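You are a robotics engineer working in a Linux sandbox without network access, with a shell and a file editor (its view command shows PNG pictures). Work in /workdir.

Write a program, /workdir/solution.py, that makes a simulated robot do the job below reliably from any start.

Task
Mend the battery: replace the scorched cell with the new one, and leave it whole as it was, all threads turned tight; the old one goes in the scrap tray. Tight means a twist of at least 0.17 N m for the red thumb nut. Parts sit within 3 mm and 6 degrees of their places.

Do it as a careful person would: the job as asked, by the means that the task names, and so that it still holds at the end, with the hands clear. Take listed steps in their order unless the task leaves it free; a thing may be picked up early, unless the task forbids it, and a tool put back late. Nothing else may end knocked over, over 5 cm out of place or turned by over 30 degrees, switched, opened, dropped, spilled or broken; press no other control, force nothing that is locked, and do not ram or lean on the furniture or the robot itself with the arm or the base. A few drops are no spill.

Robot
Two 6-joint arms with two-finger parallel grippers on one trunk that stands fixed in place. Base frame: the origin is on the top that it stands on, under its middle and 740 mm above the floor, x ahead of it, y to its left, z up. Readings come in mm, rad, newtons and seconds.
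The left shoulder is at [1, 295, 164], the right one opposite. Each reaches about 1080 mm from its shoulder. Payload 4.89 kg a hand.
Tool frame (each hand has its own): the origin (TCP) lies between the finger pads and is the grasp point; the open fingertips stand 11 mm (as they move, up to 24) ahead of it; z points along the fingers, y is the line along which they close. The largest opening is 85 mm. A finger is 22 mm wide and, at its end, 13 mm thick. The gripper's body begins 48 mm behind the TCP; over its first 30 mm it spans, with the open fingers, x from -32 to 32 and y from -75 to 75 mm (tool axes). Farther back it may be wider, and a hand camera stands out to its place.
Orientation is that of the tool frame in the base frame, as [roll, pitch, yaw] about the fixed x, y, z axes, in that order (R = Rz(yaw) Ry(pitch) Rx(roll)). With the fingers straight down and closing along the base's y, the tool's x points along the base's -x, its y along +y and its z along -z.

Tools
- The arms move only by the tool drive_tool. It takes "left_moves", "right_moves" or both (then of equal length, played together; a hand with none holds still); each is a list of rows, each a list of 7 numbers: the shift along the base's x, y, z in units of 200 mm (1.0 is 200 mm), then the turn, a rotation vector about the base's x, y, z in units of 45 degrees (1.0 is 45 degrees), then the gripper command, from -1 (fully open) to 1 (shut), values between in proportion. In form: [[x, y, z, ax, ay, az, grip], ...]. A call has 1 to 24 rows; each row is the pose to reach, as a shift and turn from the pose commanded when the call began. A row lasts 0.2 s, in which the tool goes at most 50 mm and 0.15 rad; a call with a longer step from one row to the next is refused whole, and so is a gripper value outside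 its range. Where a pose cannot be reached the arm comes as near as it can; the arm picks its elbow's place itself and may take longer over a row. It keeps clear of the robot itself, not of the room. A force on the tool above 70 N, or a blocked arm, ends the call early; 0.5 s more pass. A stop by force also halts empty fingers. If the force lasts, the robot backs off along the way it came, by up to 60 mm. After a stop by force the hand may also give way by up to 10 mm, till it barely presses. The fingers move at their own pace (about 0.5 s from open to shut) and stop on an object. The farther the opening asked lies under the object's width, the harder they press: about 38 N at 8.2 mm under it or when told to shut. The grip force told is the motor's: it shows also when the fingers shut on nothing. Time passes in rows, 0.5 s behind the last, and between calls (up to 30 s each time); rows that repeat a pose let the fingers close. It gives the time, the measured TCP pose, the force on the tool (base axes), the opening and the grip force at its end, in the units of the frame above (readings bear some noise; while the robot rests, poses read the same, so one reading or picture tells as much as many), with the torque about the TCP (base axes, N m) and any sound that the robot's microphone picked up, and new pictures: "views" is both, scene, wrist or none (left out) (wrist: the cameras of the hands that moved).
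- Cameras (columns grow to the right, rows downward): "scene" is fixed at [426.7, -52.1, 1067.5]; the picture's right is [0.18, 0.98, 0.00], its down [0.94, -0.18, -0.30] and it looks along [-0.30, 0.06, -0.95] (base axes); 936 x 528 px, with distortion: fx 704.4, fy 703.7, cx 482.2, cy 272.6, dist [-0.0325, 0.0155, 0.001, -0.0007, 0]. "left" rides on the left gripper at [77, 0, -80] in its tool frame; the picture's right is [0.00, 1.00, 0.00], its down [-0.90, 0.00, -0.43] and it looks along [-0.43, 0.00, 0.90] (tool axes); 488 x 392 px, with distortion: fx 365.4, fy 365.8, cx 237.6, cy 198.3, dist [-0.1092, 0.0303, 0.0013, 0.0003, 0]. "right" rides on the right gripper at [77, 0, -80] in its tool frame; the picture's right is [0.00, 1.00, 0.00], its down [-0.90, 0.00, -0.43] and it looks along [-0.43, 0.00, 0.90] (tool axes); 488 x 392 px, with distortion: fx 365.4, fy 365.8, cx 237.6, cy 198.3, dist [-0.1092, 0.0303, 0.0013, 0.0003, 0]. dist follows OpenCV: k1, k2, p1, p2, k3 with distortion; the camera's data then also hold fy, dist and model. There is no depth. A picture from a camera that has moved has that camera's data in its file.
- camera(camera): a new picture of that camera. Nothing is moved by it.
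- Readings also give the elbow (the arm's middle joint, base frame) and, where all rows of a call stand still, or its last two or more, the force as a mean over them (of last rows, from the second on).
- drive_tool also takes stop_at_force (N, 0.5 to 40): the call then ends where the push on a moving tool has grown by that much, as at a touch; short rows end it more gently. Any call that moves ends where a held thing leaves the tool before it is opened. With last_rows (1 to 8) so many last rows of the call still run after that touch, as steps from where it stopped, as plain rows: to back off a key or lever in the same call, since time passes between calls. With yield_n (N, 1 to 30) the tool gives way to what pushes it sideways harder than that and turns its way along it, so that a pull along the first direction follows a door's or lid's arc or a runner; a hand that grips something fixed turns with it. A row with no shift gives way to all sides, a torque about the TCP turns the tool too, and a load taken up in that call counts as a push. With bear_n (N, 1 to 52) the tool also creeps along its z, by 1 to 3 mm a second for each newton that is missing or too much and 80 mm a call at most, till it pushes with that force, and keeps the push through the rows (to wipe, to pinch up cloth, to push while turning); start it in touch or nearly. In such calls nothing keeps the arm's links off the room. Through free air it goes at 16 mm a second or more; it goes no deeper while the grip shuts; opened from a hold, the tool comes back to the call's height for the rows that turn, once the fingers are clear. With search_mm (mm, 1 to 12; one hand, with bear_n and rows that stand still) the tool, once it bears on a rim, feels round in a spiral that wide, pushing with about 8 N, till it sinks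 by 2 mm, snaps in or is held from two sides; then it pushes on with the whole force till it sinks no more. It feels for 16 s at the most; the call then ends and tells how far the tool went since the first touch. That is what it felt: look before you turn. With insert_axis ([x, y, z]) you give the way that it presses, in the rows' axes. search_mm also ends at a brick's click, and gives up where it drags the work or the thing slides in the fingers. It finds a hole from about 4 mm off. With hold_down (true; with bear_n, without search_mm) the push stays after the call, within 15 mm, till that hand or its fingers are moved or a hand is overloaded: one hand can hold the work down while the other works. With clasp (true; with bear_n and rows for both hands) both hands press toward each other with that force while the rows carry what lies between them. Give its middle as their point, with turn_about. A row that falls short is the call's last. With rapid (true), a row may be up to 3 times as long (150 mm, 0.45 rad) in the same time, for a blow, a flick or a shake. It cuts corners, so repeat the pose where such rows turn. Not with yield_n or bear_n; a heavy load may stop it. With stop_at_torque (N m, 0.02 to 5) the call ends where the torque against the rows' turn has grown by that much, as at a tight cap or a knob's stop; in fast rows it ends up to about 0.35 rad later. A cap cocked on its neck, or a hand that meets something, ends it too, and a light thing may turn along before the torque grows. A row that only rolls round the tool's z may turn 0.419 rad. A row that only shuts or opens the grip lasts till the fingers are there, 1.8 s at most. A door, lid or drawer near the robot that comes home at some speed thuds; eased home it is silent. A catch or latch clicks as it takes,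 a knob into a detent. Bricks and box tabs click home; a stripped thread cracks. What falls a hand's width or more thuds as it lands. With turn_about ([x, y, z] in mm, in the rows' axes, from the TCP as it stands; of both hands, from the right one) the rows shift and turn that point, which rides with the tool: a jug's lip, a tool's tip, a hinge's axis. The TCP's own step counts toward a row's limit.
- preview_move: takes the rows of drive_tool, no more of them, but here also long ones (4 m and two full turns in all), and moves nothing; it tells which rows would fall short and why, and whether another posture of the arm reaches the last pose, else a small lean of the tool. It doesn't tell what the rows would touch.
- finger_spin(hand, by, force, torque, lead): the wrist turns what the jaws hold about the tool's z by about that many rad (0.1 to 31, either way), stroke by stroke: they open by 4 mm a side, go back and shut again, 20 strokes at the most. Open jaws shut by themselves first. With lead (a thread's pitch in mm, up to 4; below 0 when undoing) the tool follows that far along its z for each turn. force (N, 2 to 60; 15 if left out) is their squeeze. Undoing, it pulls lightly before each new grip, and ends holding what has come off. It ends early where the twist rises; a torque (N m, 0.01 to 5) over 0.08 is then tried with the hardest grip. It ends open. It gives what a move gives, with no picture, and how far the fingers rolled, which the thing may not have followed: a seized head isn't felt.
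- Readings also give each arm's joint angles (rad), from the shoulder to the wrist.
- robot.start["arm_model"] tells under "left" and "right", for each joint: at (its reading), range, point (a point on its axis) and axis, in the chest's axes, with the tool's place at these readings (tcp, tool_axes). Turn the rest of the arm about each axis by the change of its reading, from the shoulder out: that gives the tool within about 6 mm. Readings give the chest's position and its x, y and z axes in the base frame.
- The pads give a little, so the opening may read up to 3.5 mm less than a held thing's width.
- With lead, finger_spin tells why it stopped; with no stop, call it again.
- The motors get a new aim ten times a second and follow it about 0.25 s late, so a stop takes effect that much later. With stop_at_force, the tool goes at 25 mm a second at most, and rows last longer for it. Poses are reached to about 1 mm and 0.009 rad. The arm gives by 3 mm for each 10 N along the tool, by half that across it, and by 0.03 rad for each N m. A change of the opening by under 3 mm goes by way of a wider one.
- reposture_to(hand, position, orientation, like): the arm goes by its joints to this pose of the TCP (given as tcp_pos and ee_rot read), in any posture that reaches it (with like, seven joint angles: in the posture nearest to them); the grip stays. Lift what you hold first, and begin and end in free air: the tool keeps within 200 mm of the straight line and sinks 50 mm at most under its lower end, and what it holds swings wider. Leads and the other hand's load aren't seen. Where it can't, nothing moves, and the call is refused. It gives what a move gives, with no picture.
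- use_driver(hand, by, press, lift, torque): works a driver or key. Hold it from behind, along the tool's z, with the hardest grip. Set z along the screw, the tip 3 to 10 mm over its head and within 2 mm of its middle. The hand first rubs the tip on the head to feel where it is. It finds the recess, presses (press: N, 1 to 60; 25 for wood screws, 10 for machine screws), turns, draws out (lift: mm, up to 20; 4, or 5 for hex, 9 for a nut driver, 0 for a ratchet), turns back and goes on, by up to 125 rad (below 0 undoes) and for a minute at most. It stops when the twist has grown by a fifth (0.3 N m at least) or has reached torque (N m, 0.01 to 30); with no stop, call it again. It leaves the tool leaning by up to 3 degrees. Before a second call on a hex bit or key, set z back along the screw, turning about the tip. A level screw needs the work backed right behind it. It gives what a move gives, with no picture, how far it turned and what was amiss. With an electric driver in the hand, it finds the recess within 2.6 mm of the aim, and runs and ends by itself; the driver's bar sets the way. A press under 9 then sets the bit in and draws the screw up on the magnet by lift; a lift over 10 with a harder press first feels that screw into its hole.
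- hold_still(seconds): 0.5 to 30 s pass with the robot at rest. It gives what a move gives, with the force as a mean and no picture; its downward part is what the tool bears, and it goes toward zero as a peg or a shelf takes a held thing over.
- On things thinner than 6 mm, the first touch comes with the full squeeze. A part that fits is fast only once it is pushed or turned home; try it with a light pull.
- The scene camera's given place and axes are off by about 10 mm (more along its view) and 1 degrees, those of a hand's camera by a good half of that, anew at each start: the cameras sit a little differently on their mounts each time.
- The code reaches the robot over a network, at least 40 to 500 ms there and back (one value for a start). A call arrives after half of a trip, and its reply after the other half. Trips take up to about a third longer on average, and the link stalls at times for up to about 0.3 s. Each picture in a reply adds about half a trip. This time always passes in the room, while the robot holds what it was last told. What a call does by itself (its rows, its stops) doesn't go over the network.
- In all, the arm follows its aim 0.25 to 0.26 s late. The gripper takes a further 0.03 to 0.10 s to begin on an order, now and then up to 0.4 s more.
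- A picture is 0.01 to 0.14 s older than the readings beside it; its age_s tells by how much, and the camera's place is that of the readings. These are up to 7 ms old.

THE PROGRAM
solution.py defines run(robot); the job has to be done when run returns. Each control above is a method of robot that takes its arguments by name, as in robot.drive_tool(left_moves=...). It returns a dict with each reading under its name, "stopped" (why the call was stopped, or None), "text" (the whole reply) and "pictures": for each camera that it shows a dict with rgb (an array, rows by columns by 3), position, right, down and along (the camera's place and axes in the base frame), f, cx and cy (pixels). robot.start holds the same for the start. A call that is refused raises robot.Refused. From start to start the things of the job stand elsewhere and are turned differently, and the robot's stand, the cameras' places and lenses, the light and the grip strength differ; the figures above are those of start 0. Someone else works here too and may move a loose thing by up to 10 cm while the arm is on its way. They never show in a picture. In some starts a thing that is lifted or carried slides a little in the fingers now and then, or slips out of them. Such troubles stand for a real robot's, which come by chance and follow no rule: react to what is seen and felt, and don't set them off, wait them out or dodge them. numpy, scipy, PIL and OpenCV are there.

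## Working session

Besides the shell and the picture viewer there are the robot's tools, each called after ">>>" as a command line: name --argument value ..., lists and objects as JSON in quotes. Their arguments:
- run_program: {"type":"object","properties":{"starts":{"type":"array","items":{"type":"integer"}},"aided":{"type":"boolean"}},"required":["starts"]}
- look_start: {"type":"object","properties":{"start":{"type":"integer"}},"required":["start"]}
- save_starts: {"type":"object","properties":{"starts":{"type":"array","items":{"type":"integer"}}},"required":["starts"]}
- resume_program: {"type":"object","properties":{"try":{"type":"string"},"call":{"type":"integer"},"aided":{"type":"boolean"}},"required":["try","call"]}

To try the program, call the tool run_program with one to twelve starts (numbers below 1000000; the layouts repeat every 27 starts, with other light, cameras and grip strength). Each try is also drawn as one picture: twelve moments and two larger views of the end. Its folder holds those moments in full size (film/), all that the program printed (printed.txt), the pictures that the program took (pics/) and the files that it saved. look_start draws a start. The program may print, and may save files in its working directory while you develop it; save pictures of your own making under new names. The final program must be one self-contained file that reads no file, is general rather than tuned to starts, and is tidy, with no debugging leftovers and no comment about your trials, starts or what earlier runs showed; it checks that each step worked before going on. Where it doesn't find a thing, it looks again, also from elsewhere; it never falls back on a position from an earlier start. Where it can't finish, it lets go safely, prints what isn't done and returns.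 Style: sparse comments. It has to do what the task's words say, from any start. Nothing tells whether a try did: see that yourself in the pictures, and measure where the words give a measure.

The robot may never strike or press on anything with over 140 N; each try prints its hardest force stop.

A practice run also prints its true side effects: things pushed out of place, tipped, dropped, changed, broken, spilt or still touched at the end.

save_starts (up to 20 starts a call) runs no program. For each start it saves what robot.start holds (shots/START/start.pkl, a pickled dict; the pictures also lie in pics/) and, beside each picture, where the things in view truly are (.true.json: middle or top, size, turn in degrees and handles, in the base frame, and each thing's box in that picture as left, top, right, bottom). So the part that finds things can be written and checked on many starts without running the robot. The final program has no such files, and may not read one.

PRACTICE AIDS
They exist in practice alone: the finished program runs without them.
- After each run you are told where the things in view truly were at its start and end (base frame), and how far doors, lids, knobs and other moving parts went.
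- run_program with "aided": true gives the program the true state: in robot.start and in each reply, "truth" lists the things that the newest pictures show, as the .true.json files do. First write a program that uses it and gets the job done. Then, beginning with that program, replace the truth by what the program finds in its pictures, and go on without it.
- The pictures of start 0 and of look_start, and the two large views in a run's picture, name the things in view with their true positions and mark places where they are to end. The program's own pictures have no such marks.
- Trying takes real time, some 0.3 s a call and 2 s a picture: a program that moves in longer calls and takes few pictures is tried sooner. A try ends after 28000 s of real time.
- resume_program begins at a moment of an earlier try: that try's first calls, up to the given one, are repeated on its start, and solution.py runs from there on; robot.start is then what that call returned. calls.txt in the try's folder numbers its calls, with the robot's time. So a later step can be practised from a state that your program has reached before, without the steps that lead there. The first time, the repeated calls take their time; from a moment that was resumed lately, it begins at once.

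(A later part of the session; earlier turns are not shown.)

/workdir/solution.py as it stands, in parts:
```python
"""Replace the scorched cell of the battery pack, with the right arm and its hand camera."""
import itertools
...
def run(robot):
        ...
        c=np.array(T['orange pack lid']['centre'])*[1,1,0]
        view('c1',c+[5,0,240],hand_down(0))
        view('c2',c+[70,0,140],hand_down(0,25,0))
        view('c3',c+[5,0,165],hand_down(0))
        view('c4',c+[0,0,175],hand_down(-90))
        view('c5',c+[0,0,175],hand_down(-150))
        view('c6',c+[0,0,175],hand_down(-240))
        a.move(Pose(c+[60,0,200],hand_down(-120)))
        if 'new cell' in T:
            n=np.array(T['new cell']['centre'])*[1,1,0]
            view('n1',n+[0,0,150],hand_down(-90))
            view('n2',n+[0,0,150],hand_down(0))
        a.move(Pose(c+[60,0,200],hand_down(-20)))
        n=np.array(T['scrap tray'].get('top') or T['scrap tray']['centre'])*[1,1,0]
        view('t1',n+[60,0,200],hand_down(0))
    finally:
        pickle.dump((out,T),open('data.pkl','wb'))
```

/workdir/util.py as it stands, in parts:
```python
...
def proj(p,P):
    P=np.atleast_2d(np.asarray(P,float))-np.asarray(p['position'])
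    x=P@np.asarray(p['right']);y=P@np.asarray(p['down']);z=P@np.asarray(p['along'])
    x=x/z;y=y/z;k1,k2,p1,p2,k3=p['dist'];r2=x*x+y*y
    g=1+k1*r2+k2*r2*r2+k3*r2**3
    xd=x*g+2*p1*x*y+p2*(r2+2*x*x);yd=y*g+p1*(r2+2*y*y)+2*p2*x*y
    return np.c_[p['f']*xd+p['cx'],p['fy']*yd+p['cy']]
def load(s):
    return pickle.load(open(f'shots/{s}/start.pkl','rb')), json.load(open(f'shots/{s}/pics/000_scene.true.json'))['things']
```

View /workdir/v/t.png

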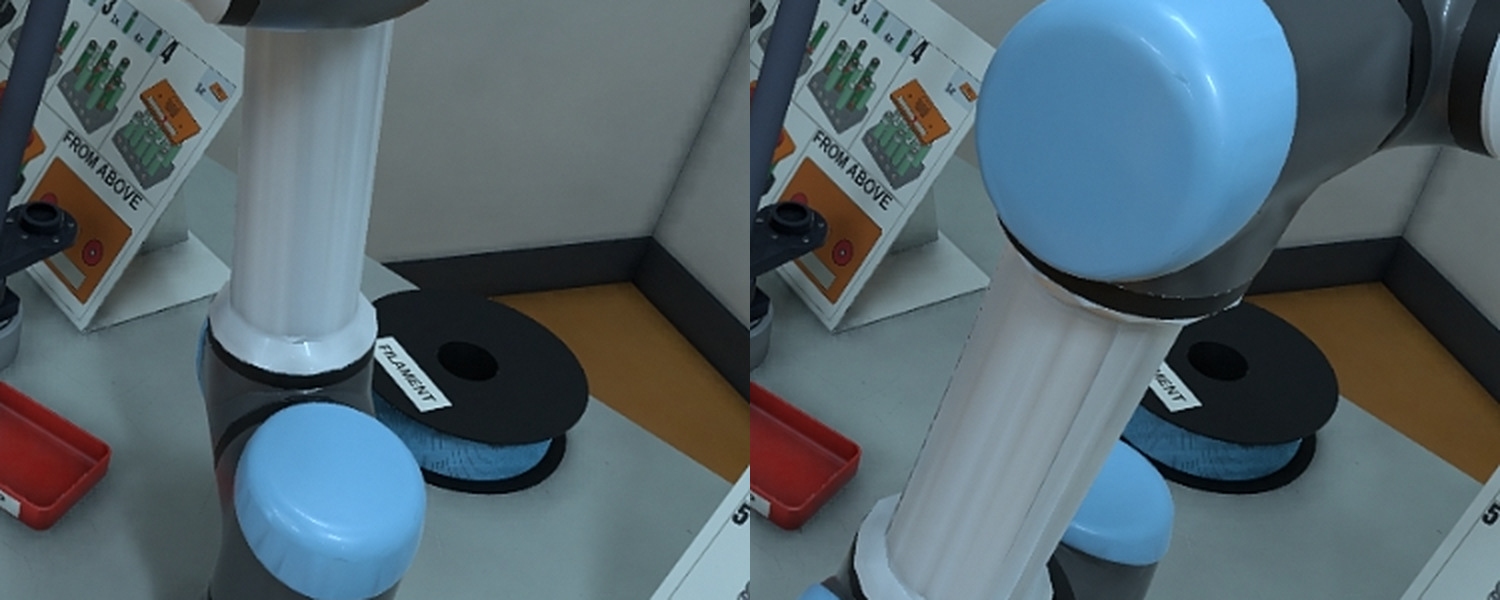

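```bash
cd /workdir; cat > src/a_motion.py <<'E'
"""Replace the scorched cell of the battery pack, with the right arm and its hand camera.

Lengths are in mm and angles in degrees, unless a name says otherwise.
"""
import copy
import functools
import itertools

import cv2
import numpy as np
from scipy.optimize import least_squares
from scipy.spatial.transform import Rotation as Rot

UP = np.array([0.0, 0.0, 1.0])
FLAT = np.array([1.0, 1.0, 0.0])
FLIP = Rot.from_euler("x", 180, degrees=True)
OPEN, SHUT = 85.0, 0.0
MAX_CALLS = 2500


class Trouble(Exception):
    """A step went wrong in a way that a new look and a new attempt may mend."""


class GiveUp(Exception):
    """The job cannot be finished."""


def unit(v):
    return np.asarray(v, float) / max(np.linalg.norm(v), 1e-9)


def heading(deg):
    return np.array([np.cos(np.radians(deg)), np.sin(np.radians(deg)), 0.0])


def bearing(v):
    return np.degrees(np.arctan2(v[1], v[0]))


def about_z(deg):
    return Rot.from_euler("z", deg, degrees=True)


def tip_over(deg, toward):
    return Rot.from_rotvec(heading(toward + 90) * np.radians(deg))


def swing(a, b):
    """The shortest rotation that takes direction a to direction b."""
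    axis = np.cross(a, b)
    return Rot.from_rotvec(unit(axis) * np.arctan2(np.linalg.norm(axis), np.dot(a, b)))


class Pose:
    def __init__(self, p=(0, 0, 0), r=None):
        self.p = np.array(p, float)
        self.r = Rot.identity() if r is None else r

    def __mul__(self, other):
        return Pose(self.p + self.r.apply(other.p), self.r * other.r)

    def inv(self):
        return Pose(-self.r.inv().apply(self.p), self.r.inv())

    def to_world(self, points):
        return np.asarray(points, float) @ self.r.as_matrix().T + self.p

    def to_local(self, points):
        return (np.asarray(points, float) - self.p) @ self.r.as_matrix()

    def axis(self, i):
        return self.r.as_matrix()[:, i]

    def shifted(self, d):
        return Pose(self.p + d, self.r)

    def raised_to(self, z):
        return self.shifted(UP * max(z - self.p[2], 0))

    def spun(self, deg):
        return Pose(self.p, about_z(deg) * self.r)

    @property
    def yaw(self):
        return bearing(self.axis(0))


def hand_down(yaw, lean=0.0, toward=0.0):
    """Fingers down, the camera on the side `yaw`, the wrist leaning to the side `toward`."""
    return tip_over(lean, toward) * about_z(yaw) * FLIP


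def lean_and_yaw(r):
    """In rad; the yaw is given on the branch that the wrist's last joint can follow."""
    lean = swing(UP, -r.apply(UP))
    yaw = Pose(r=lean.inv() * r).yaw
    return np.append(lean.as_rotvec(), np.radians((yaw + 300) % 360 - 300))


def hand_yaw(pose):
    return np.degrees(lean_and_yaw(pose.r)[3])


def between(a, b, f):
    v = (1 - f) * lean_and_yaw(a.r) + f * lean_and_yaw(b.r)
    return Pose((1 - f) * a.p + f * b.p, Rot.from_rotvec(v[:3]) * Rot.from_rotvec(UP * v[3]) * FLIP)


def tip_reach(gap):
    """How far the fingertips stand ahead of the TCP at this opening."""
    return float(np.interp(gap, [0, 17, 33, 50, 70, 85], [24.0, 24.4, 23.3, 21.0, 16.5, 11.0]))


class Arm:
    def __init__(self, robot, hand):
        self.robot, self.hand = robot, hand
        self.reply = robot.start
        self.gap_aim = OPEN
        self.least_gap = None
        self.calls = 0
        self.base = np.array(robot.start["arm_model"][hand]["point"][0]) * FLAT

    def read(self, name):
        return np.array(self.reply[f"{self.hand}_{name}"], float)

    @property
    def pose(self):
        return Pose(self.read("tcp_pos"), Rot.from_euler("xyz", self.read("ee_rot")))

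    @property
    def gap(self):
        return float(self.read("finger_gap"))

    def call(self, name, **args):
        self.calls += 1
        if self.calls > MAX_CALLS:
            raise GiveUp("too many attempts")
        try:
            reply = getattr(self.robot, name)(**args)
        except self.robot.Refused as refusal:
            raise Trouble(f"a move was refused: {refusal}") from None
        if f"{self.hand}_tcp_pos" in reply:
            self.reply = reply
        return reply

    def rows(self, steps):
        start, rows, last = self.pose, [], np.zeros(3)
        for pose, gap in steps:
            turn = (pose.r * start.r.inv()).as_rotvec()
            last = min(turn, turn - 2 * np.pi * unit(turn), key=lambda v: np.linalg.norm(v - last))
            grip = np.clip(1 - 2 * gap / OPEN, -1, 1)
            rows.append([float(v) for v in (*(pose.p - start.p) / 200, *last / (np.pi / 4), grip)])
        return {f"{self.hand}_moves": rows}

    def play(self, steps, **options):
        """Run (pose, gap) rows. Tells whether a stop that was asked for ended them."""
        stopped = self.call("drive_tool", **self.rows(steps), **options)["stopped"]
        self.gap_aim = steps[-1][1]
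        if self.least_gap and self.gap < self.least_gap:
            raise Trouble("the fingers have lost their hold")
        if stopped and not options:
            raise Trouble(stopped)
        return bool(stopped)

    def move(self, goal, gap=None, step=40.0, turn_step=8.0, **options):
        start, gap = self.pose, self.gap_aim if gap is None else gap
        turn = np.degrees(lean_and_yaw(goal.r) - lean_and_yaw(start.r))
        angle = np.linalg.norm(turn[:3]) + abs(turn[3])
        n = int(max(np.linalg.norm(goal.p - start.p) / step, angle / turn_step)) + 1
        shares = [0.4 / n, *(np.arange(1, n) / n), 1 - 0.4 / n, 1.0] if n > 1 else [1.0]
        steps = [(between(start, goal, f), gap) for f in shares]
        for i in range(0, len(steps), 20):
            if self.play(steps[i:i + 20], **options):
                return True
        if np.linalg.norm(self.pose.p - goal.p) > 8:
            raise Trouble("a pose was not reached")
        return False

    def settle(self, goal):
        """Take out the small error with which a pose is reached."""
        for _ in range(3):
            if np.linalg.norm(goal.p - self.pose.p) < 0.6:
                break
            self.move(goal)

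    def feel(self, rise, force=3.0, step=2.0):
        """Go up by `rise`, or down, until something resists; tells whether it did."""
        return self.move(self.pose.shifted(UP * rise), step=step, stop_at_force=force)

    def set_gap(self, gap):
        self.play([(self.pose, gap)])

    def twist(self, readings):
        """The mean torque about the vertical, in N m."""
        torques = []
        for _ in range(readings):
            self.call("hold_still", seconds=0.5)
            torques.append(self.read("wrist_torque")[2])
        return float(np.mean(torques))

    def can_follow(self, poses):
        legs = zip([self.pose, *poses], poses)
        steps = [(between(a, b, f), self.gap_aim) for a, b in legs for f in (1 / 3, 2 / 3, 1)]
        try:
            return "fall short" not in self.call("preview_move", **self.rows(steps))["text"]
        except Trouble:
            return False

    def turn_aside(self, direction):
        """Swing the arm about its base till the hand is in that direction, high over the table."""
        start = self.pose
        offset = (start.p - self.base) * FLAT
        sweep, radius = direction - bearing(offset), np.linalg.norm(offset)
        steps = []
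        for f in np.linspace(0, 1, 25)[1:]:
            p = self.base + heading(bearing(offset) + sweep * f) * (radius + (560 - radius) * f)
            p[2] = start.p[2] + (420 - start.p[2]) * min(1, 3 * f)
            steps.append((Pose(p, about_z(sweep * f) * start.r), OPEN))
        self.play(steps)
E
cat > src/b_vision.py <<'E'


class Solid:
    """A prism with rounded upright edges, placed by its middle; full rounding makes a cylinder."""

    def __init__(self, size, corner, pose):
        self.size, self.corner, self.pose = size, corner, pose
        arc = np.array([heading(a)[:2] for a in np.linspace(0, 90, 9 if corner else 1)])
        quarter = size[:2] / 2 - corner + corner * arc
        rim = np.vstack([quarter * s for s in itertools.product((1, -1), repeat=2)])
        self.shape = np.vstack([np.c_[rim, np.full(len(rim), z / 2)] for z in (size[2], -size[2])])

    def at(self, pose):
        moved = copy.copy(self)
        moved.pose = pose * self.pose
        return moved

    @property
    def corners(self):
        return self.pose.to_world(self.shape)

    def distance(self, points):
        q = np.abs(self.pose.to_local(points)) - self.size / 2 + self.corner * FLAT
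        flat = np.linalg.norm(np.maximum(q[:, :2], 0), axis=1) + np.minimum(q[:, :2].max(1), 0) - self.corner
        return np.where((flat > 0) & (q[:, 2] > 0), np.hypot(flat, q[:, 2]), np.maximum(flat, q[:, 2]))

    def surface(self, spacing):
        axes = [np.linspace(-s / 2, s / 2, int(s / spacing) + 2) for s in self.size]
        grid = self.pose.to_world(list(itertools.product(*axes)))
        return np.vstack([grid[np.abs(self.distance(grid)) < 0.1], self.corners])


def block(x, y, z, corner=0.0):
    """The solid that spans the given (from, to) ranges."""
    spans = np.array([x, y, z], float)
    return Solid(np.abs(spans[:, 1] - spans[:, 0]), corner, Pose(spans.mean(1)))


def rod(diameter, z, x=0.0, y=0.0):
    r = diameter / 2
    return block((x - r, x + r), (y - r, y + r), z, r)


def placed(solids, pose):
    return [solid.at(pose) for solid in solids]


def corners(solids):
    return np.vstack([solid.corners for solid in solids])


def fingers(gap):
    tip, inner = tip_reach(gap), gap / 2
    return [part for s in (1, -1) for part in (
        block((-11, 11), (s * inner, s * (inner + 13)), (tip - 50, tip)),
        block((-16, 16), (s * inner, s * min(inner + 36, 75)), (-50, tip - 50)))]


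# Hue from and to, least saturation, least and greatest brightness.
COLOURS = {"red": (-25, 5, 0.42, 0.10, 2.0), "orange": (7, 30, 0.50, 0.22, 2.0),
           "green": (100, 170, 0.30, 0.08, 2.0), "blue": (188, 215, 0.33, 0.15, 2.0),
           "brown": (6, 32, 0.42, 0.06, 0.42)}


class Eye:
    """The hand camera's colour cast and its place in the tool frame, at first as given."""

    def __init__(self, picture, tool):
        pixels = picture["rgb"].reshape(-1, 3).astype(float)
        top = pixels.max(1)
        grey = np.median(pixels[(top > 50) & (pixels.min(1) > 0.6 * top)], axis=0)
        self.gains = grey.mean() / grey / 255
        axes = np.array([picture[name] for name in ("right", "down", "along")]).T
        self.mount = tool.inv() * Pose(picture["position"], Rot.from_matrix(axes))


class View:
    """One undistorted picture of the hand camera."""

    def __init__(self, eye, picture, tool, gap):
        self.eye, self.tool = eye, tool
        self.focal = np.array([picture["f"], picture.get("fy", picture["f"])])
        self.centre = np.array([picture["cx"], picture["cy"]])
        lens = np.vstack([np.c_[np.diag(self.focal), self.centre], [0, 0, 1]])
        dist = np.array(picture.get("dist", np.zeros(5)), float)
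        rgb = cv2.undistort((picture["rgb"] * eye.gains).astype(np.float32), lens, dist)
        hsv = cv2.cvtColor(cv2.GaussianBlur(rgb, (0, 0), 0.7), cv2.COLOR_RGB2HSV)
        hue, self.saturation, self.value = cv2.split(hsv)
        # Gloss pales red and orange and lowers their hue alike; this takes that out.
        self.hue = (hue + 60) % 360 - 60 - 20 * (self.saturation - 0.5)
        frame = cv2.undistort(np.ones(hue.shape, np.uint8), lens, dist)
        self.open = cv2.erode(frame, np.ones((5, 5)), borderValue=0) > 0
        self.open &= ~self.cover(placed(fingers(gap), tool), grow=4)

    @property
    def camera(self):
        return self.tool * self.eye.mount

    def project(self, points):
        local = self.camera.to_local(points)
        return local[:, :2] / np.maximum(local[:, 2:], 5.0) * self.focal + self.centre

    def on_level(self, pixels, z):
        """Where the rays through these pixels meet the height z."""
        camera = self.camera
        rays = camera.r.apply(np.c_[(pixels - self.centre) / self.focal, np.ones(len(pixels))])
        return camera.p + rays * (z - camera.p[2]) / np.minimum(rays[:, 2:], -0.05)

    def pixels_per_mm(self, point):
        return self.focal[0] / np.linalg.norm(point - self.camera.p)

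    def cover(self, solids, grow=0):
        canvas = np.zeros(self.hue.shape, np.uint8)
        for solid in solids:
            hull = cv2.convexHull(np.round(self.project(solid.corners) * 8).astype(np.int32))
            cv2.fillConvexPoly(canvas, hull, 1, shift=3)
        return cv2.dilate(canvas, disc(grow)) > 0

    def mask(self, colour):
        first, last, saturation, dim, bright = COLOURS[colour]
        return ((self.hue > first) & (self.hue < last) & (self.saturation > saturation)
                & (self.value > dim) & (self.value < bright) & self.open)

    def share(self, colour, solids):
        """How much of the solids' visible outline the colour fills."""
        area = self.cover(solids) & self.open
        return (self.mask(colour) & area).sum() / max(area.sum(), 1)

    def bare(self, points):
        """Which of these points on the table show nothing but the table."""
        value = cv2.medianBlur(self.value, 5)
        grey = (cv2.medianBlur(self.saturation, 5) < 0.2) & self.open
        grey &= np.abs(value / np.median(value[self.open]) - 1) < 0.5
        u, v = np.round(self.project(points)).astype(int).T
        return grey[np.clip(v, 0, grey.shape[0] - 1), np.clip(u, 0, grey.shape[1] - 1)]

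    def patches(self, colour, bridge=0.0, hidden=()):
        """The patches of a colour, joined over gaps of up to `bridge` pixels."""
        visible = self.open & ~self.cover(hidden, grow=3)
        mask = cv2.morphologyEx((self.mask(colour) & visible).astype(np.uint8), cv2.MORPH_OPEN, disc(1))
        count, labels = cv2.connectedComponents(cv2.dilate(mask, disc(bridge / 2)))
        regions = [(labels == i) & (mask > 0) for i in range(1, count)]
        found = [Patch(self, region, visible) for region in regions if region.sum() >= 60]
        return [patch for patch in found if len(patch.edge) >= 12]


def disc(radius):
    return cv2.getStructuringElement(cv2.MORPH_ELLIPSE, (2 * int(radius) + 1,) * 2)


def outside(points, cloud):
    """Signed distance of the points from the convex hull of the cloud."""
    hull = cloud[cv2.convexHull(cloud.astype(np.float32), returnPoints=False)[:, 0]].astype(float)
    side = np.roll(hull, -1, axis=0) - hull
    normal = side[:, ::-1] * [1, -1] / np.maximum(np.linalg.norm(side, axis=1, keepdims=True), 1e-9)
    return (points @ normal.T - (hull * normal).sum(1)).max(1)


class Patch:
    """A region of one colour in a view, with those points of its outer edge that nothing hides."""

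    def __init__(self, view, region, visible):
        self.view, self.visible = view, visible
        contours = cv2.findContours(region.astype(np.uint8), cv2.RETR_EXTERNAL, cv2.CHAIN_APPROX_NONE)[0]
        edge = np.vstack(contours)[:, 0]
        self.hull = cv2.convexHull(edge)[:, 0]
        self.region = (cv2.fillConvexPoly(np.zeros(region.shape, np.uint8), self.hull, 1) > 0) & visible
        free = cv2.erode(visible.astype(np.uint8), disc(2))[edge[:, 1], edge[:, 0]] > 0
        edge = edge[free & (outside(edge, self.hull) > -2.0)]
        self.edge = edge[::len(edge) // 150 + 1]

    def misfit(self, cloud):
        return outside(self.edge, self.view.project(cloud)) + 0.5

    def overlap(self, solids):
        model = self.view.cover(solids) & self.visible
        return (model & self.region).sum() / max((model | self.region).sum(), 1)


def nudged(pose, change, axes=Rot.identity()):
    """The pose shifted by change[:3] and turned by change[3:], along and about the axes."""
    return Pose(pose.p + axes.apply(change[:3]), Rot.from_rotvec(axes.apply(np.radians(change[3:]))) * pose.r)


def solve(misfits, slack):
    """The changes that bring the misfits to zero, each held back by its slack."""
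    slack = np.array(slack, float)
    free = slack > 0

    def spread(x):
        change = np.zeros(len(slack))
        change[free] = x
        return change

    return spread(least_squares(lambda x: np.append(misfits(spread(x)), x / slack[free]), np.zeros(free.sum()),
                                loss="soft_l1", max_nfev=30, ftol=1e-4, xtol=1e-4).x)


def fit(solids, pose, patches, slack, axes=Rot.identity()):
    """Move the solids from `pose` till their outline meets the patches. Gives the pose and its error."""
    cloud = corners(solids)

    def misfits(change):
        moved = nudged(pose, change, axes).to_world(cloud)
        return np.concatenate([patch.misfit(moved) for patch in patches])

    best = nudged(pose, solve(misfits, slack), axes)
    return best, max(np.abs(p.misfit(best.to_world(cloud))).mean() / p.view.pixels_per_mm(best.p) for p in patches)
E
cat > src/c_scene.py <<'E'


# The pack in its own frame: the origin is on the table under its middle, x points to its front.
PLATE = block((-75, 75), (-100, 100), (0, 6))
HOLDER = block((-50, 50), (-74, 74), (6, 28))
CELL_BANK = block((-34, 34), (-58, 58), (28, 78))
LID_SEAT = Pose([0, 0, 80.5])
NUT_SEATS = [Pose([0, y, 95]) for y in (-40, 40)]
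CELL_SEATS = [Pose([x, y, 44.5]) for x in (24, -24) for y in (-48, -24, 0, 24, 48)]
STUDS = [rod(d, z, y=seat.p[1]) for seat in NUT_SEATS for d, z in ((10, (28, 77)), (6, (77, 101)))]
LID_LABEL = block((22, 34), (-45, 45), (3, 3.5))
CELL = rod(18, (-32.5, 32.5))
CELL_TOP, CELL_RING, CELL_BAND = rod(18, (24, 32.5)), rod(13, (32, 32.5)), rod(18, (18, 25))
TRUNK = [rod(44, (0, 900)), rod(92, (0, 60)), block((-30, 55), (-26, 26), (60, 116))]
ON_SIDE = tip_over(90, 0)
GRID = 5.0


class Thing:
    """A loose part. `lies` are the ways it can rest, with its long side along x."""

    def __init__(self, name, colour, solids, lies, width=0.0, body=None):
        self.name, self.colour, self.solids, self.lies, self.width = name, colour, solids, lies, width
        self.body = body or solids
        self.round = solids[0].size[0] == 2 * solids[0].corner
        self.pose = None

    def rest_height(self, r):
        return -r.apply(corners(self.solids))[:, 2].min()

    @property
    def upright(self):
        return self.pose.axis(2)[2] > 0.85

    def slack(self, pose, height):
        spins = not (self.round and abs(pose.axis(2)[2]) > 0.99)
        return [30, 30, height, 0, 0, 30 * spins]


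def make_nut():
    lies = [Rot.identity(), about_z(90) * ON_SIDE, about_z(-90) * ON_SIDE]
    return Thing("nut", "red", [rod(24, (-5, 5)), rod(13, (-11, -5))], lies, 24.5)


def make_cell(name, colour):
    return Thing(name, colour, [CELL], [Rot.identity(), ON_SIDE], 18)


def make_lid():
    solids = [block((-42, 42), (-66, 66), (-3.5, 3.5), 4.5), block((-7, 7), (-15, 15), (3.5, 23.5))]
    return Thing("lid", "orange", solids, [about_z(90)], 14)


def make_tray():
    walls = [wall for s in (1, -1) for wall in (block((s * 44, s * 50), (-65, 65), (-15, 15)),
                                                block((-50, 50), (s * 59, s * 65), (-15, 15)))]
    body = [block((-50, 50), (-65, 65), (-15, -11)), *walls]
    return Thing("scrap tray", "red", [block((-48, 48), (-63, 63), (-15, 15), 12)], [about_z(90)], body=body)


def make_stand():
    return Thing("stand", "blue", [block((-29, 29), (-26, 26), (0, 5)), rod(28, (5, 20))], [Rot.identity()])


@functools.lru_cache
def hand_points(gap):
    half = min(gap / 2 + 45, 75)
    body = [block((-32, 32), (-half, half), (-150, -48)), block((30, 100), (-25, 25), (-135, -68)), rod(90, (-240, -150))]
    return np.vstack([part.surface(3) for part in fingers(gap)[::2]] + [part.surface(6) for part in fingers(gap)[1::2]]
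                     + [part.surface(12) for part in body])


def wrist_points(tool, base):
    """Points along the right wrist's links, or None if the wrist would be too near the arm's base."""
    centre = tool.p - 242 * tool.axis(2)
    radius = np.linalg.norm((centre - base) * FLAT)
    if radius < 200:
        return None
    side = heading(bearing(centre - base) - np.degrees(np.arcsin(133 / radius)) + 90)
    bend = centre - 100 * unit(np.cross(tool.axis(2), side))
    return np.vstack([np.linspace(centre, bend, 4), np.linspace(bend, bend - 133 * side, 4)])


class Scene:
    """What is known of the table, and how things are found in views."""

    def __init__(self):
        self.pack = None
        self.nuts = [make_nut(), make_nut()]
        self.lid, self.tray, self.stand = make_lid(), make_tray(), make_stand()
        self.old, self.new = make_cell("scorched cell", "brown"), make_cell("new cell", "green")
        self.things = [*self.nuts, self.lid, self.tray, self.stand, self.old, self.new]
        self.sound_seats = CELL_SEATS
        self.plus_up = True
        x, y = np.meshgrid(np.arange(0, 480, GRID), np.arange(-400, 400, GRID), indexing="ij")
        self.grid = np.dstack([x, y, 0 * x])
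        self.bare = np.zeros(x.shape, bool)

    def others(self, thing):
        return [other for other in self.things if other is not thing and other.pose]

    def obstacles(self, but=None):
        solids = TRUNK + [solid for other in self.others(but) for solid in placed(other.body, other.pose)]
        if self.pack:
            solids += placed([PLATE, HOLDER, *STUDS, *(CELL.at(seat) for seat in self.sound_seats)], self.pack)
        return solids

    def over_pack(self, point, margin=0.0):
        return HOLDER.distance([self.pack.to_local(point) * FLAT + 10 * UP])[0] < margin

    def floor_under(self, thing):
        plumb = np.linspace(thing.pose.p, thing.pose.p * FLAT, 120)
        inside = np.any([solid.distance(plumb) < 0 for solid in self.obstacles(thing)], axis=0)
        return plumb[inside, 2].max(initial=0.0)

    def note_bare(self, view):
        self.bare |= view.bare(self.grid.reshape(-1, 3)).reshape(self.bare.shape)

    def free_spots(self, thing, r, near, base):
        """Roomy places on the bare table for the thing turned by r, the best first."""
        free = self.bare.astype(np.uint8)
        origin = self.grid[0, 0, :2]
        for solid in self.obstacles(thing):
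            outline = np.round((solid.corners[:, :2] - origin)[:, ::-1] / GRID).astype(np.int32)
            cv2.fillConvexPoly(free, cv2.convexHull(outline), 0)
        room = cv2.distanceTransform(np.pad(free, 20), cv2.DIST_L2, 5) * GRID
        footprint = np.unique(np.round(r.apply(thing.solids[0].surface(15))[:, :2] / GRID).astype(int), axis=0)
        i, j = np.nonzero(free)
        margin = room[i[:, None] + 20 + footprint[:, 0], j[:, None] + 20 + footprint[:, 1]].min(1)
        spots = self.grid[i, j] + UP * thing.rest_height(r)
        good = ((margin >= 10) & (np.linalg.norm(spots - base, axis=1) > 285)
                & (np.linalg.norm(spots, axis=1) > 160) & (spots[:, 1] < 170))
        cost = np.linalg.norm((spots - near) * FLAT, axis=1) - 12 * np.minimum(margin, 35 if thing.round else 20)
        chosen = []
        for spot in spots[good][np.argsort(cost[good])]:
            if len(chosen) < 5 and all(np.linalg.norm(spot - other) > 45 for other in chosen):
                chosen.append(spot)
        return [Pose(spot, r) for spot in chosen]

    def patches(self, thing, view, held=None):
        hidden = [solid for other in self.others(thing) if other.colour == thing.colour or other is held
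                  for solid in placed(other.solids, other.pose)]
        if self.pack and thing in (self.new, self.stand):
            hidden.append((CELL_BANK if thing is self.new else HOLDER).at(self.pack))
        near = thing.pose.p if thing.pose else view.camera.p * FLAT + 50 * UP
        return view.patches(thing.colour, 11 * view.pixels_per_mm(near) * (thing in (self.old, self.new)), hidden)

    def guesses(self, thing, patch):
        for floor, r in itertools.product((0, 28, 80) if self.pack else (77,), thing.lies):
            z = floor + thing.rest_height(r)
            outline = patch.view.on_level(patch.hull, z)[:, :2].astype(np.float32)
            middle, size, angle = cv2.minAreaRect(outline)
            pose = Pose([*middle, z], about_z(angle + 90 * (size[1] > size[0])) * r)
            if not floor or not self.pack or self.over_pack(pose.p, 10):
                yield pose
        if thing.pose:
            yield thing.pose

    def in_work_area(self, point):
        return -110 < point[0] < 480 and abs(point[1] - (self.pack.p[1] if self.pack else 0)) < 430

    def sight(self, thing, view, held=None, least=0.6):
        """The best (overlap, pose, patch) of the thing in the view, or None."""
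        found = []
        for patch in self.patches(thing, view, held):
            for guess in self.guesses(thing, patch):
                if self.in_work_area(guess.p) and patch.overlap(placed(thing.solids, guess)) > 0.3:
                    pose, _ = fit(thing.solids, guess, [patch], thing.slack(guess, 0))
                    solids = placed(thing.solids, pose)
                    seen = patch.visible[view.cover(solids)].sum() * 1.0 / self.outline_area(view, solids)
                    if seen > 0.35 and self.in_work_area(pose.p):
                        found.append((patch.overlap(solids) - 0.2 * max(1 - seen, 0), pose, patch))
        return max((item for item in found if item[0] > least), key=lambda item: item[0], default=None)

    @staticmethod
    def outline_area(view, solids):
        return cv2.contourArea(cv2.convexHull(view.project(corners(solids)).astype(np.float32)))

    def locate(self, thing, sightings):
        """Fit the thing to sightings from several places. Tells whether they agree."""
        patches = [patch for _, _, patch in sightings]
        fits = [fit(thing.solids, pose, patches, thing.slack(pose, 30)) for _, pose, _ in sightings]
        pose, error = min(fits, key=lambda item: item[1])
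        askew, askew_error = fit(thing.solids, pose, patches, [30] * 6)
        if askew_error < 0.6 * error - 0.1:
            pose, error = askew, askew_error
        if error > (1.6 if thing is self.tray else 0.8):
            return False
        thing.pose = pose
        self.tell_ends(thing, [patch.view for patch in patches])
        return True

    def tell_ends(self, thing, views):
        """Settle what the outline leaves open: the lid's front, a cell's poles, a nut's collar."""
        def share(colour, part, pose):
            return np.mean([view.share(colour, [part.at(pose)]) for view in views])

        pose = thing.pose
        if thing is self.lid:
            thing.pose = min(pose, pose * Pose(r=about_z(180)), key=lambda p: share("orange", LID_LABEL, p))
        elif thing in self.nuts and abs(pose.axis(2)[2]) > 0.85:
            on_collar = pose.p[2] - self.floor_under(thing) > 8 or self.over_pack(pose.p)
            if on_collar != thing.upright:
                thing.pose = pose * Pose(r=FLIP)
        elif thing is self.new:
            low, high = sorted([pose, pose * Pose(r=FLIP)], key=lambda p: p.axis(2)[2])
            if high.axis(2)[2] > 0.85:
                plus = high if share("red", CELL_RING, high) > 0.15 else low
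            else:
                plus = min(low, high, key=lambda p: share("green", CELL_BAND, p))
            thing.pose = plus if self.plus_up else plus * Pose(r=FLIP)

    def calibrate(self, eye, views):
        """Find the closed pack and the camera's true place together."""
        parts = [(self.lid, LID_SEAT), *zip(self.nuts, NUT_SEATS)]
        pack = Pose(self.lid.pose.p * FLAT, about_z(self.lid.pose.yaw))
        for count in (1, len(parts)):
            seen, mount = [], eye.mount
            for view, (thing, seat) in itertools.product(views, parts[:count]):
                solids = placed(thing.solids, pack * seat)
                for patch in view.patches(thing.colour):
                    if patch.overlap(solids) > 0.55:
                        seen.append((patch, seat.to_world(corners(thing.solids))))
            if len(seen) < 2 * count:
                raise Trouble("the pack was not seen well")

            def misfits(change):
                eye.mount = mount * nudged(Pose(), change[:6])
                moved = nudged(pack, change[6:])
                return np.concatenate([patch.misfit(moved.to_world(cloud)) for patch, cloud in seen])

            change = solve(misfits, [8, 8, 8, 1, 1, 1, 30, 30, 0, 0, 0, 10])
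            error = np.median(np.abs(misfits(change)))
            pack = nudged(pack, change[6:])
        if error > 1.5:
            raise Trouble("the views of the pack disagree")
        self.lid.pose = pack * LID_SEAT
        self.tell_ends(self.lid, views)
        self.pack = self.lid.pose * LID_SEAT.inv()
        for thing, seat in parts:
            thing.pose = self.pack * seat

    def pick_out_scorched(self, views):
        """Find the scorched cell in the open pack, and which pole it has up. Gives its seat."""
        def share(colour, part, seat):
            return np.mean([view.share(colour, [part.at(self.pack * seat)]) for view in views])

        green = sorted((share("green", CELL_TOP, seat), i) for i, seat in enumerate(CELL_SEATS))
        seat = CELL_SEATS[green[0][1]]
        if green[0][0] > 0.5 * green[1][0] or share("brown", CELL, seat) < 0.08:
            raise Trouble("no scorched cell stands out")
        self.plus_up = share("red", CELL_RING, seat) > 0.15
        self.sound_seats = [other for other in CELL_SEATS if other is not seat]
        self.old.pose = self.pack * seat
        return seat
E
cat > dev.py <<'E'
import pickle, numpy as np, cv2, time, glob
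from PIL import Image
np.set_printoptions(linewidth=200,suppress=True,precision=2)
G={}
for f in sorted(glob.glob('/workdir/src/[a-y]_*.py')): exec(compile(open(f).read(),f,'exec'),G)
globals().update({k:v for k,v in G.items() if not k.startswith('__')})
def views(s,run='013'):
    out,T=pickle.load(open(f'/workdir/runs/{run}_start{s}/data.pkl','rb')); eye=None; V={}
    for p in out:
        if p['cam']!='right': continue
        tool=Pose(p['tcp'],Rot.from_euler('xyz',p['rot'])); eye=eye or Eye(p,tool)
        v=View(eye,p,tool,p['gap']); v.pic=p; V[p['tag']]=v
    return eye,V,T
def draw(v,solids=(),pats=(),k=2):
    im=cv2.cvtColor(np.dstack([(v.hue+20*(v.saturation-.5))%360,v.saturation,v.value]),cv2.COLOR_HSV2RGB); im=np.clip(im*255*1.3,0,255).astype(np.uint8)
    im[~v.open]=im[~v.open]//2+np.uint8([0,0,50])
    im=cv2.resize(im,None,fx=k,fy=k,interpolation=cv2.INTER_LINEAR)
    for s in solids:
        h=cv2.convexHull(np.round(((v.project(s.corners)+0.5)*k-0.5)*8).astype(np.int32)); cv2.polylines(im,[h],True,(0,255,255),1,cv2.LINE_AA,3)
    for p in pats:
        for x,y in p.edge: cv2.circle(im,(int((x+.5)*k),int((y+.5)*k)),1,(255,255,0),-1)
    return im
def sheet(ims,cols,out='/workdir/v/t.png',sc=1):
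    while len(ims)%cols: ims.append(np.zeros_like(ims[0]))
    im=np.vstack([np.hstack(ims[i:i+cols]) for i in range(0,len(ims),cols)])
    if sc!=1: im=cv2.resize(im,None,fx=sc,fy=sc,interpolation=cv2.INTER_AREA)
    Image.fromarray(im).save(out)
E
cat > /tmp/t1.py <<'E'
import sys; sys.path.insert(0,'/workdir')
from dev import *
ims=[]
for s in (4,18,23,7):
    eye,V,T=views(s); S=Scene(); t=time.time()
    o,S.lid.pose,_=S.sight(S.lid,V['s1']); print(s,'lid',o,S.lid.pose.p)
    S.calibrate(eye,[V[k] for k in ('s1','s2','c3','c4','c5')]); print(' pack',S.pack.p,S.pack.yaw,eye.mount.p,round(time.time()-t,1))
    V={k:View(eye,v.pic,v.tool,v.pic['gap']) for k,v in V.items()}
    for th in (S.tray,S.stand,S.new):
        for k in V:
            t=time.time(); r=S.sight(th,V[k])
            if r and k in('s1','s2','t1','n1','n2','c4'): print('   ',th.name,k,round(r[0],2),r[1].p,round(r[1].yaw),r[1].axis(2),round(time.time()-t,2))
            if r and th is not S.new and k in ('s1','s2','t1'): th.pose=r[1]
    ss=[S.sight(S.new,V[k]) for k in ('n1','n2')]; print(' locate',S.locate(S.new,ss),S.new.pose.p,S.new.pose.axis(2),T['new cell']['centre'],T['new cell']['yaw'],T['scrap tray'].get('centre'),T['scrap tray']['yaw'])
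    for k in ('s1','s2'): S.note_bare(V[k])
    print(' spots',[p.p[:2] for p in S.free_spots(S.nuts[0],Rot.identity(),S.pack.p,np.array([60,-420,0]))][:2],[p.p[:2] for p in S.free_spots(S.lid,Rot.identity(),S.pack.p,np.array([60,-420,0]))][:3])
    so=[x for th in S.things if th.pose for x in placed(th.solids,th.pose)]+TRUNK[1:]
    ims+=[draw(V[k],so,k=1) for k in ('n1','t1')]+[cv2.resize(np.dstack([S.bare[::-1,::-1].astype(np.uint8)*255]*3),(488,392),interpolation=0)]
sheet(ims,3)
E
python3 /tmp/t1.py
```

```text
4 lid 0.9899573186040673 [  77.8  -128.36   80.5 ]
 pack [  79.79 -130.13    0.  ] 0.09796859325640345 [ 82.64   0.81 -83.75] 0.7
    scrap tray s1 0.7 [  8.43 127.01  15.  ] -131 [0. 0. 1.] 0.05
    scrap tray s2 0.96 [ 13.1  137.95  15.  ] -178 [0. 0. 1.] 0.06
    scrap tray t1 0.97 [ 13.1  137.85  15.  ] -178 [0. 0. 1.] 0.04
    stand s1 0.9 [158.9   49.96   0.  ] 89 [0. 0. 1.] 0.03
    stand s2 0.92 [158.93  49.71   0.  ] 90 [0. 0. 1.] 0.04
    stand c4 0.88 [158.78  50.67   0.  ] 92 [0. 0. 1.] 0.05
    stand t1 0.89 [158.09  49.66   0.  ] 90 [0. 0. 1.] 0.05
    new cell s1 0.9 [ 149.52 -193.91   32.5 ] 19 [0. 0. 1.] 0.05
    new cell c4 0.94 [ 156.04 -192.68   32.5 ] 6 [0. 0. 1.] 0.09
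    new cell n1 0.81 [ 153.47 -188.99   32.5 ] 107 [0. 0. 1.] 0.05
    new cell n2 0.94 [ 149.55 -193.35   32.5 ] 173 [0. 0. 1.] 0.06Traceback (most recent call last):
  File "/tmp/t1.py", line 14, in <module>
    ss=[S.sight(S.new,V[k]) for k in ('n1','n2')]; print(' locate',S.locate(S.new,ss),S.new.pose.p,S.new.pose.axis(2),T['new cell']['centre'],T['new cell']['yaw'],T['scrap tray'].get('centre'),T['scrap tray']['yaw'])
                                                                                      ^^^^^^^^^^^^
AttributeError: 'NoneType' object has no attribute 'p'
```

View /workdir/v/t.png

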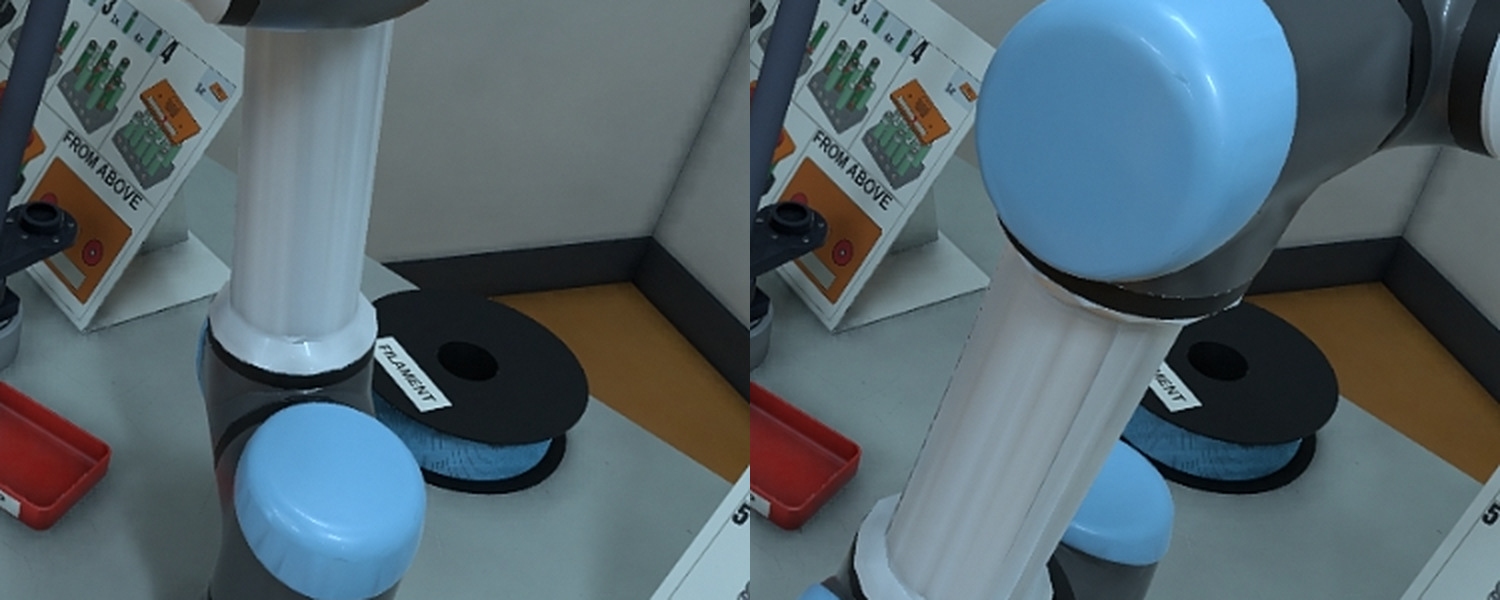

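```bash
cd /workdir; cat > /tmp/t2.py <<'E'
import sys; sys.path.insert(0,'/workdir')
from dev import *
ims=[]
for s in (4,18,23,7):
    eye,V,T=views(s); S=Scene(); t=time.time()
    o,S.lid.pose,_=S.sight(S.lid,V['s1'])
    S.calibrate(eye,[V[k] for k in ('s1','s2','c3','c4','c5')])
    V={k:View(eye,v.pic,v.tool,v.pic['gap']) for k,v in V.items()}
    ss=[S.sight(S.new,V[k]) for k in ('n1','n2')]
    ps=[x[2] for x in ss]
    p,e=fit(S.new.solids,ss[0][1],ps,S.new.slack(ss[0][1],30)); p2,e2=fit(S.new.solids,p,ps,[30]*6)
    print(s,p.p,e,p2.p,p2.axis(2),e2,T['new cell']['centre'],[x[0] for x in ss])
    for k,pt in zip(('n1','n2'),ps):
        im=draw(V[k],placed(S.new.solids,p),[pt],k=3); u,v=(V[k].project([p.p])[0]*3).astype(int)
        ims.append(np.pad(im,((200,200),(200,200),(0,0)))[v:v+400,u:u+400])
sheet(ims,4)
E
python3 /tmp/t2.py
```

```text
4 [ 153.24 -193.23   39.77] 1.494280472337188 [ 153.33 -193.16   39.88] [-0.   -0.01  1.  ] 1.4272691161012974 [153.0, -193.0, 39.0] [np.float64(0.8140655105973025), np.float64(0.9400798934753661)]
18 [174.9  152.9    9.01] 0.40660485267167495 [174.91 152.91   9.07] [-0.04  1.    0.01] 0.40667241670894644 [175.0, 153.0, 9.0] [np.float64(0.9435650378527185), np.float64(0.969050894085282)]
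23 [223.48  31.1   32.16] 0.575577150853945 [223.5   31.19  32.27] [ 0.   -0.01  1.  ] 0.5152839907434932 [224.0, 31.0, 33.0] [np.float64(0.9243659420289855), np.float64(0.9627468581687613)]
7 [ 238.17 -107.96    9.09] 0.38934337868347757 [ 238.17 -107.94    9.04] [-1.    0.07  0.01] 0.3930951071800232 [238.0, -108.0, 9.0] [np.float64(0.9474809160305343), np.float64(0.9422712933753943)]
```

View /workdir/v/t.png

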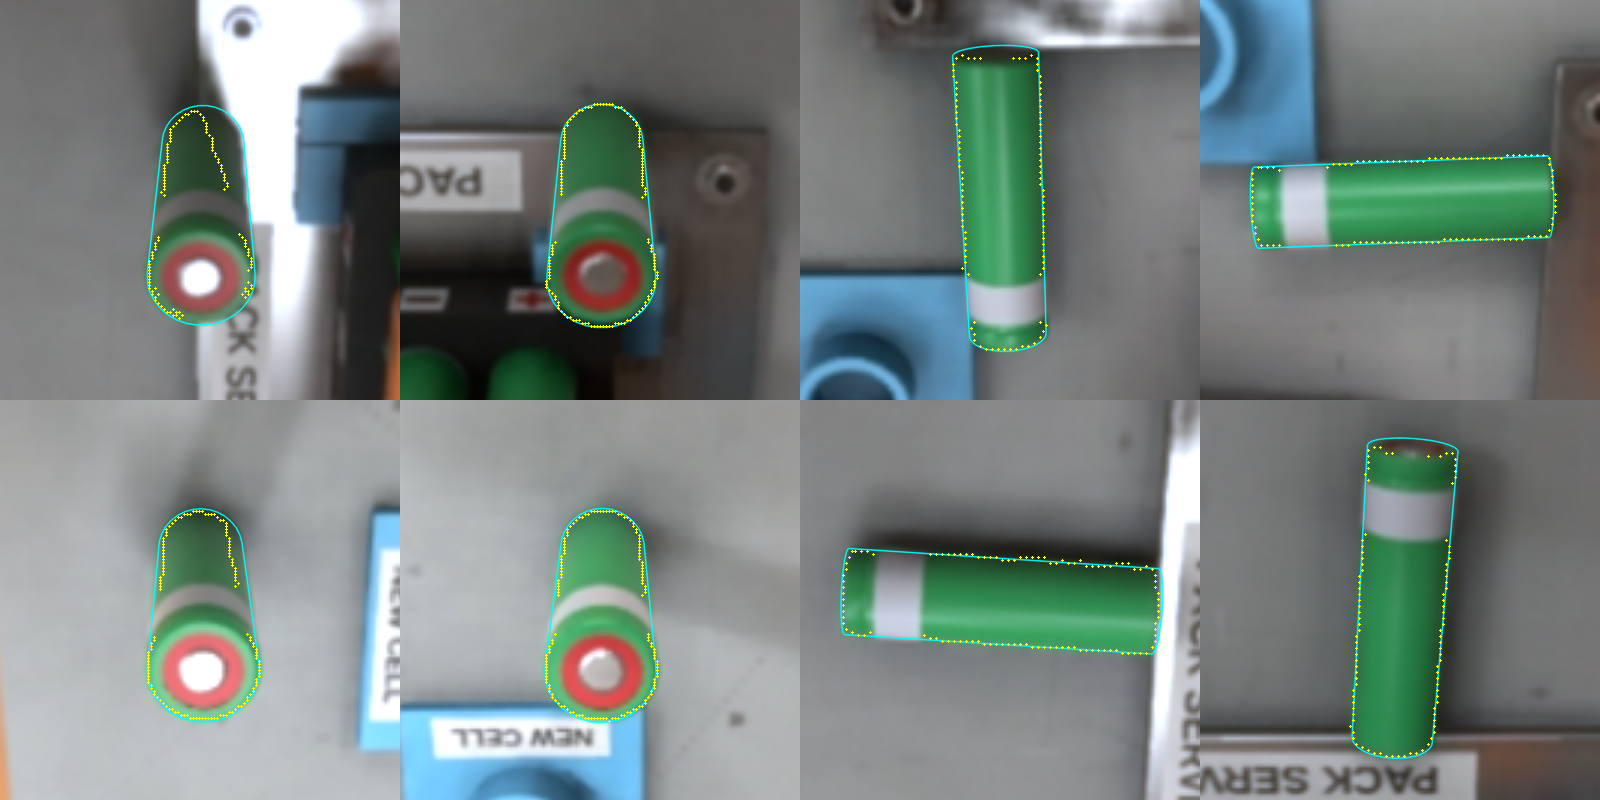

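```bash
cd /workdir; python3 - <<'E'
s=open('src/b_vision.py').read()
s=s.replace('"green": (100, 170, 0.30, 0.08, 2.0)','"green": (105, 172, 0.20, 0.08, 2.0)')
open('src/b_vision.py','w').write(s)
s=open('src/c_scene.py').read()
s=s.replace('''        if error > (1.6 if thing is self.tray else 0.8):
            return False
''','''        if error > 1.8 or min(patch.overlap(placed(thing.solids, pose)) for patch in patches) < 0.65:
            return False
''').replace('rod(18, (18, 25))','rod(18, (17, 25))')
s=s.replace('''    return Thing("stand", "blue", [block((-29, 29), (-26, 26), (0, 5)), rod(28, (5, 20))], [Rot.identity()])''',
'''    foot = block((-28, 28), (-28, 28), (0, 5))
    return Thing("stand", "blue", [foot], [Rot.identity()], body=[foot, rod(40, (5, 22))])''')
open('src/c_scene.py','w').write(s)
E
python3 /tmp/t2.py; python3 /tmp/t1.py | grep -v "^    "
```

```text
4 [ 153.57 -193.29   40.16] 0.6754880545487982 [ 153.91 -193.23   40.36] [-0.02 -0.01  1.  ] 0.6325671909051673 [153.0, -193.0, 39.0] [np.float64(0.9286384976525821), np.float64(0.9027718550106609)]
18 [175.06 152.99   9.96] 0.584155489959393 [175.06 152.98  10.01] [-0.04  1.    0.  ] 0.5784601212105392 [175.0, 153.0, 9.0] [np.float64(0.9330175913396481), np.float64(0.9354945418458485)]
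23 [223.69  31.    32.86] 0.2579706561757759 [223.7   31.02  32.78] [-0.  0.  1.] 0.2552060852052318 [224.0, 31.0, 33.0] [np.float64(0.9658233466489126), np.float64(0.9731868131868132)]
7 [ 238.45 -108.16    9.97] 0.561259009823203 [ 238.44 -108.14    9.87] [-1.    0.07  0.01] 0.5634187655354221 [238.0, -108.0, 9.0] [np.float64(0.9266136162687887), np.float64(0.9190663837526524)]
4 lid 0.9899573186040673 [  77.8  -128.36   80.5 ]
 pack [  79.79 -130.13    0.  ] 0.09796859325640345 [ 82.64   0.81 -83.75] 0.7
 locate True [ 153.57 -193.29   40.16] [0. 0. 1.] [153.0, -193.0, 39.0] 57.0 [14.0, 138.0, 15.0] 92.0
 spots [array([ 200., -130.]), array([200., -80.])] [array([ 215., -105.]), array([ 220., -150.]), array([210., -60.])]
18 lid 0.9339884871494416 [132.36  15.27  80.5 ]
 pack [129.87  19.9    0.  ] -0.05815268249179862 [ 78.31  -1.49 -92.34] 0.5
 locate True [175.06 152.99   9.96] [-0.04  1.    0.  ] [175.0, 153.0, 9.0] 2.0 [73.0, 221.0, 15.0] 87.0
 spots [array([250.,  20.]), array([250., -30.])] [array([265.,  25.]), array([ 190., -165.]), array([260., -20.])]
23 lid 0.940576444075436 [  80.59 -126.1    80.5 ]
 pack [  79.86 -130.1     0.  ] 0.1261953777276711 [ 70.99   1.81 -76.2 ] 0.4
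 locate True [223.69  31.    32.86] [0. 0. 1.] [224.0, 31.0, 33.0] -26.0 [66.0, 147.0, 15.0] 102.0
 spots [array([ 200., -130.]), array([200., -80.])] [array([ 215., -130.]), array([ 215., -180.]), array([215., -80.])]
7 lid 0.9654294803817604 [126.65 -81.74  80.5 ]
 pack [129.85 -80.01   0.  ] -0.00723704565723934 [ 78.77   0.53 -77.06] 0.6
 locate True [ 238.45 -108.16    9.97] [ 1.   -0.07 -0.  ] [238.0, -108.0, 9.0] 86.0 [106.0, 175.0, 15.0] 118.0
 spots [array([250., -50.]), array([250.,   0.])] [array([260., -15.]), array([ 260., -200.])]
```

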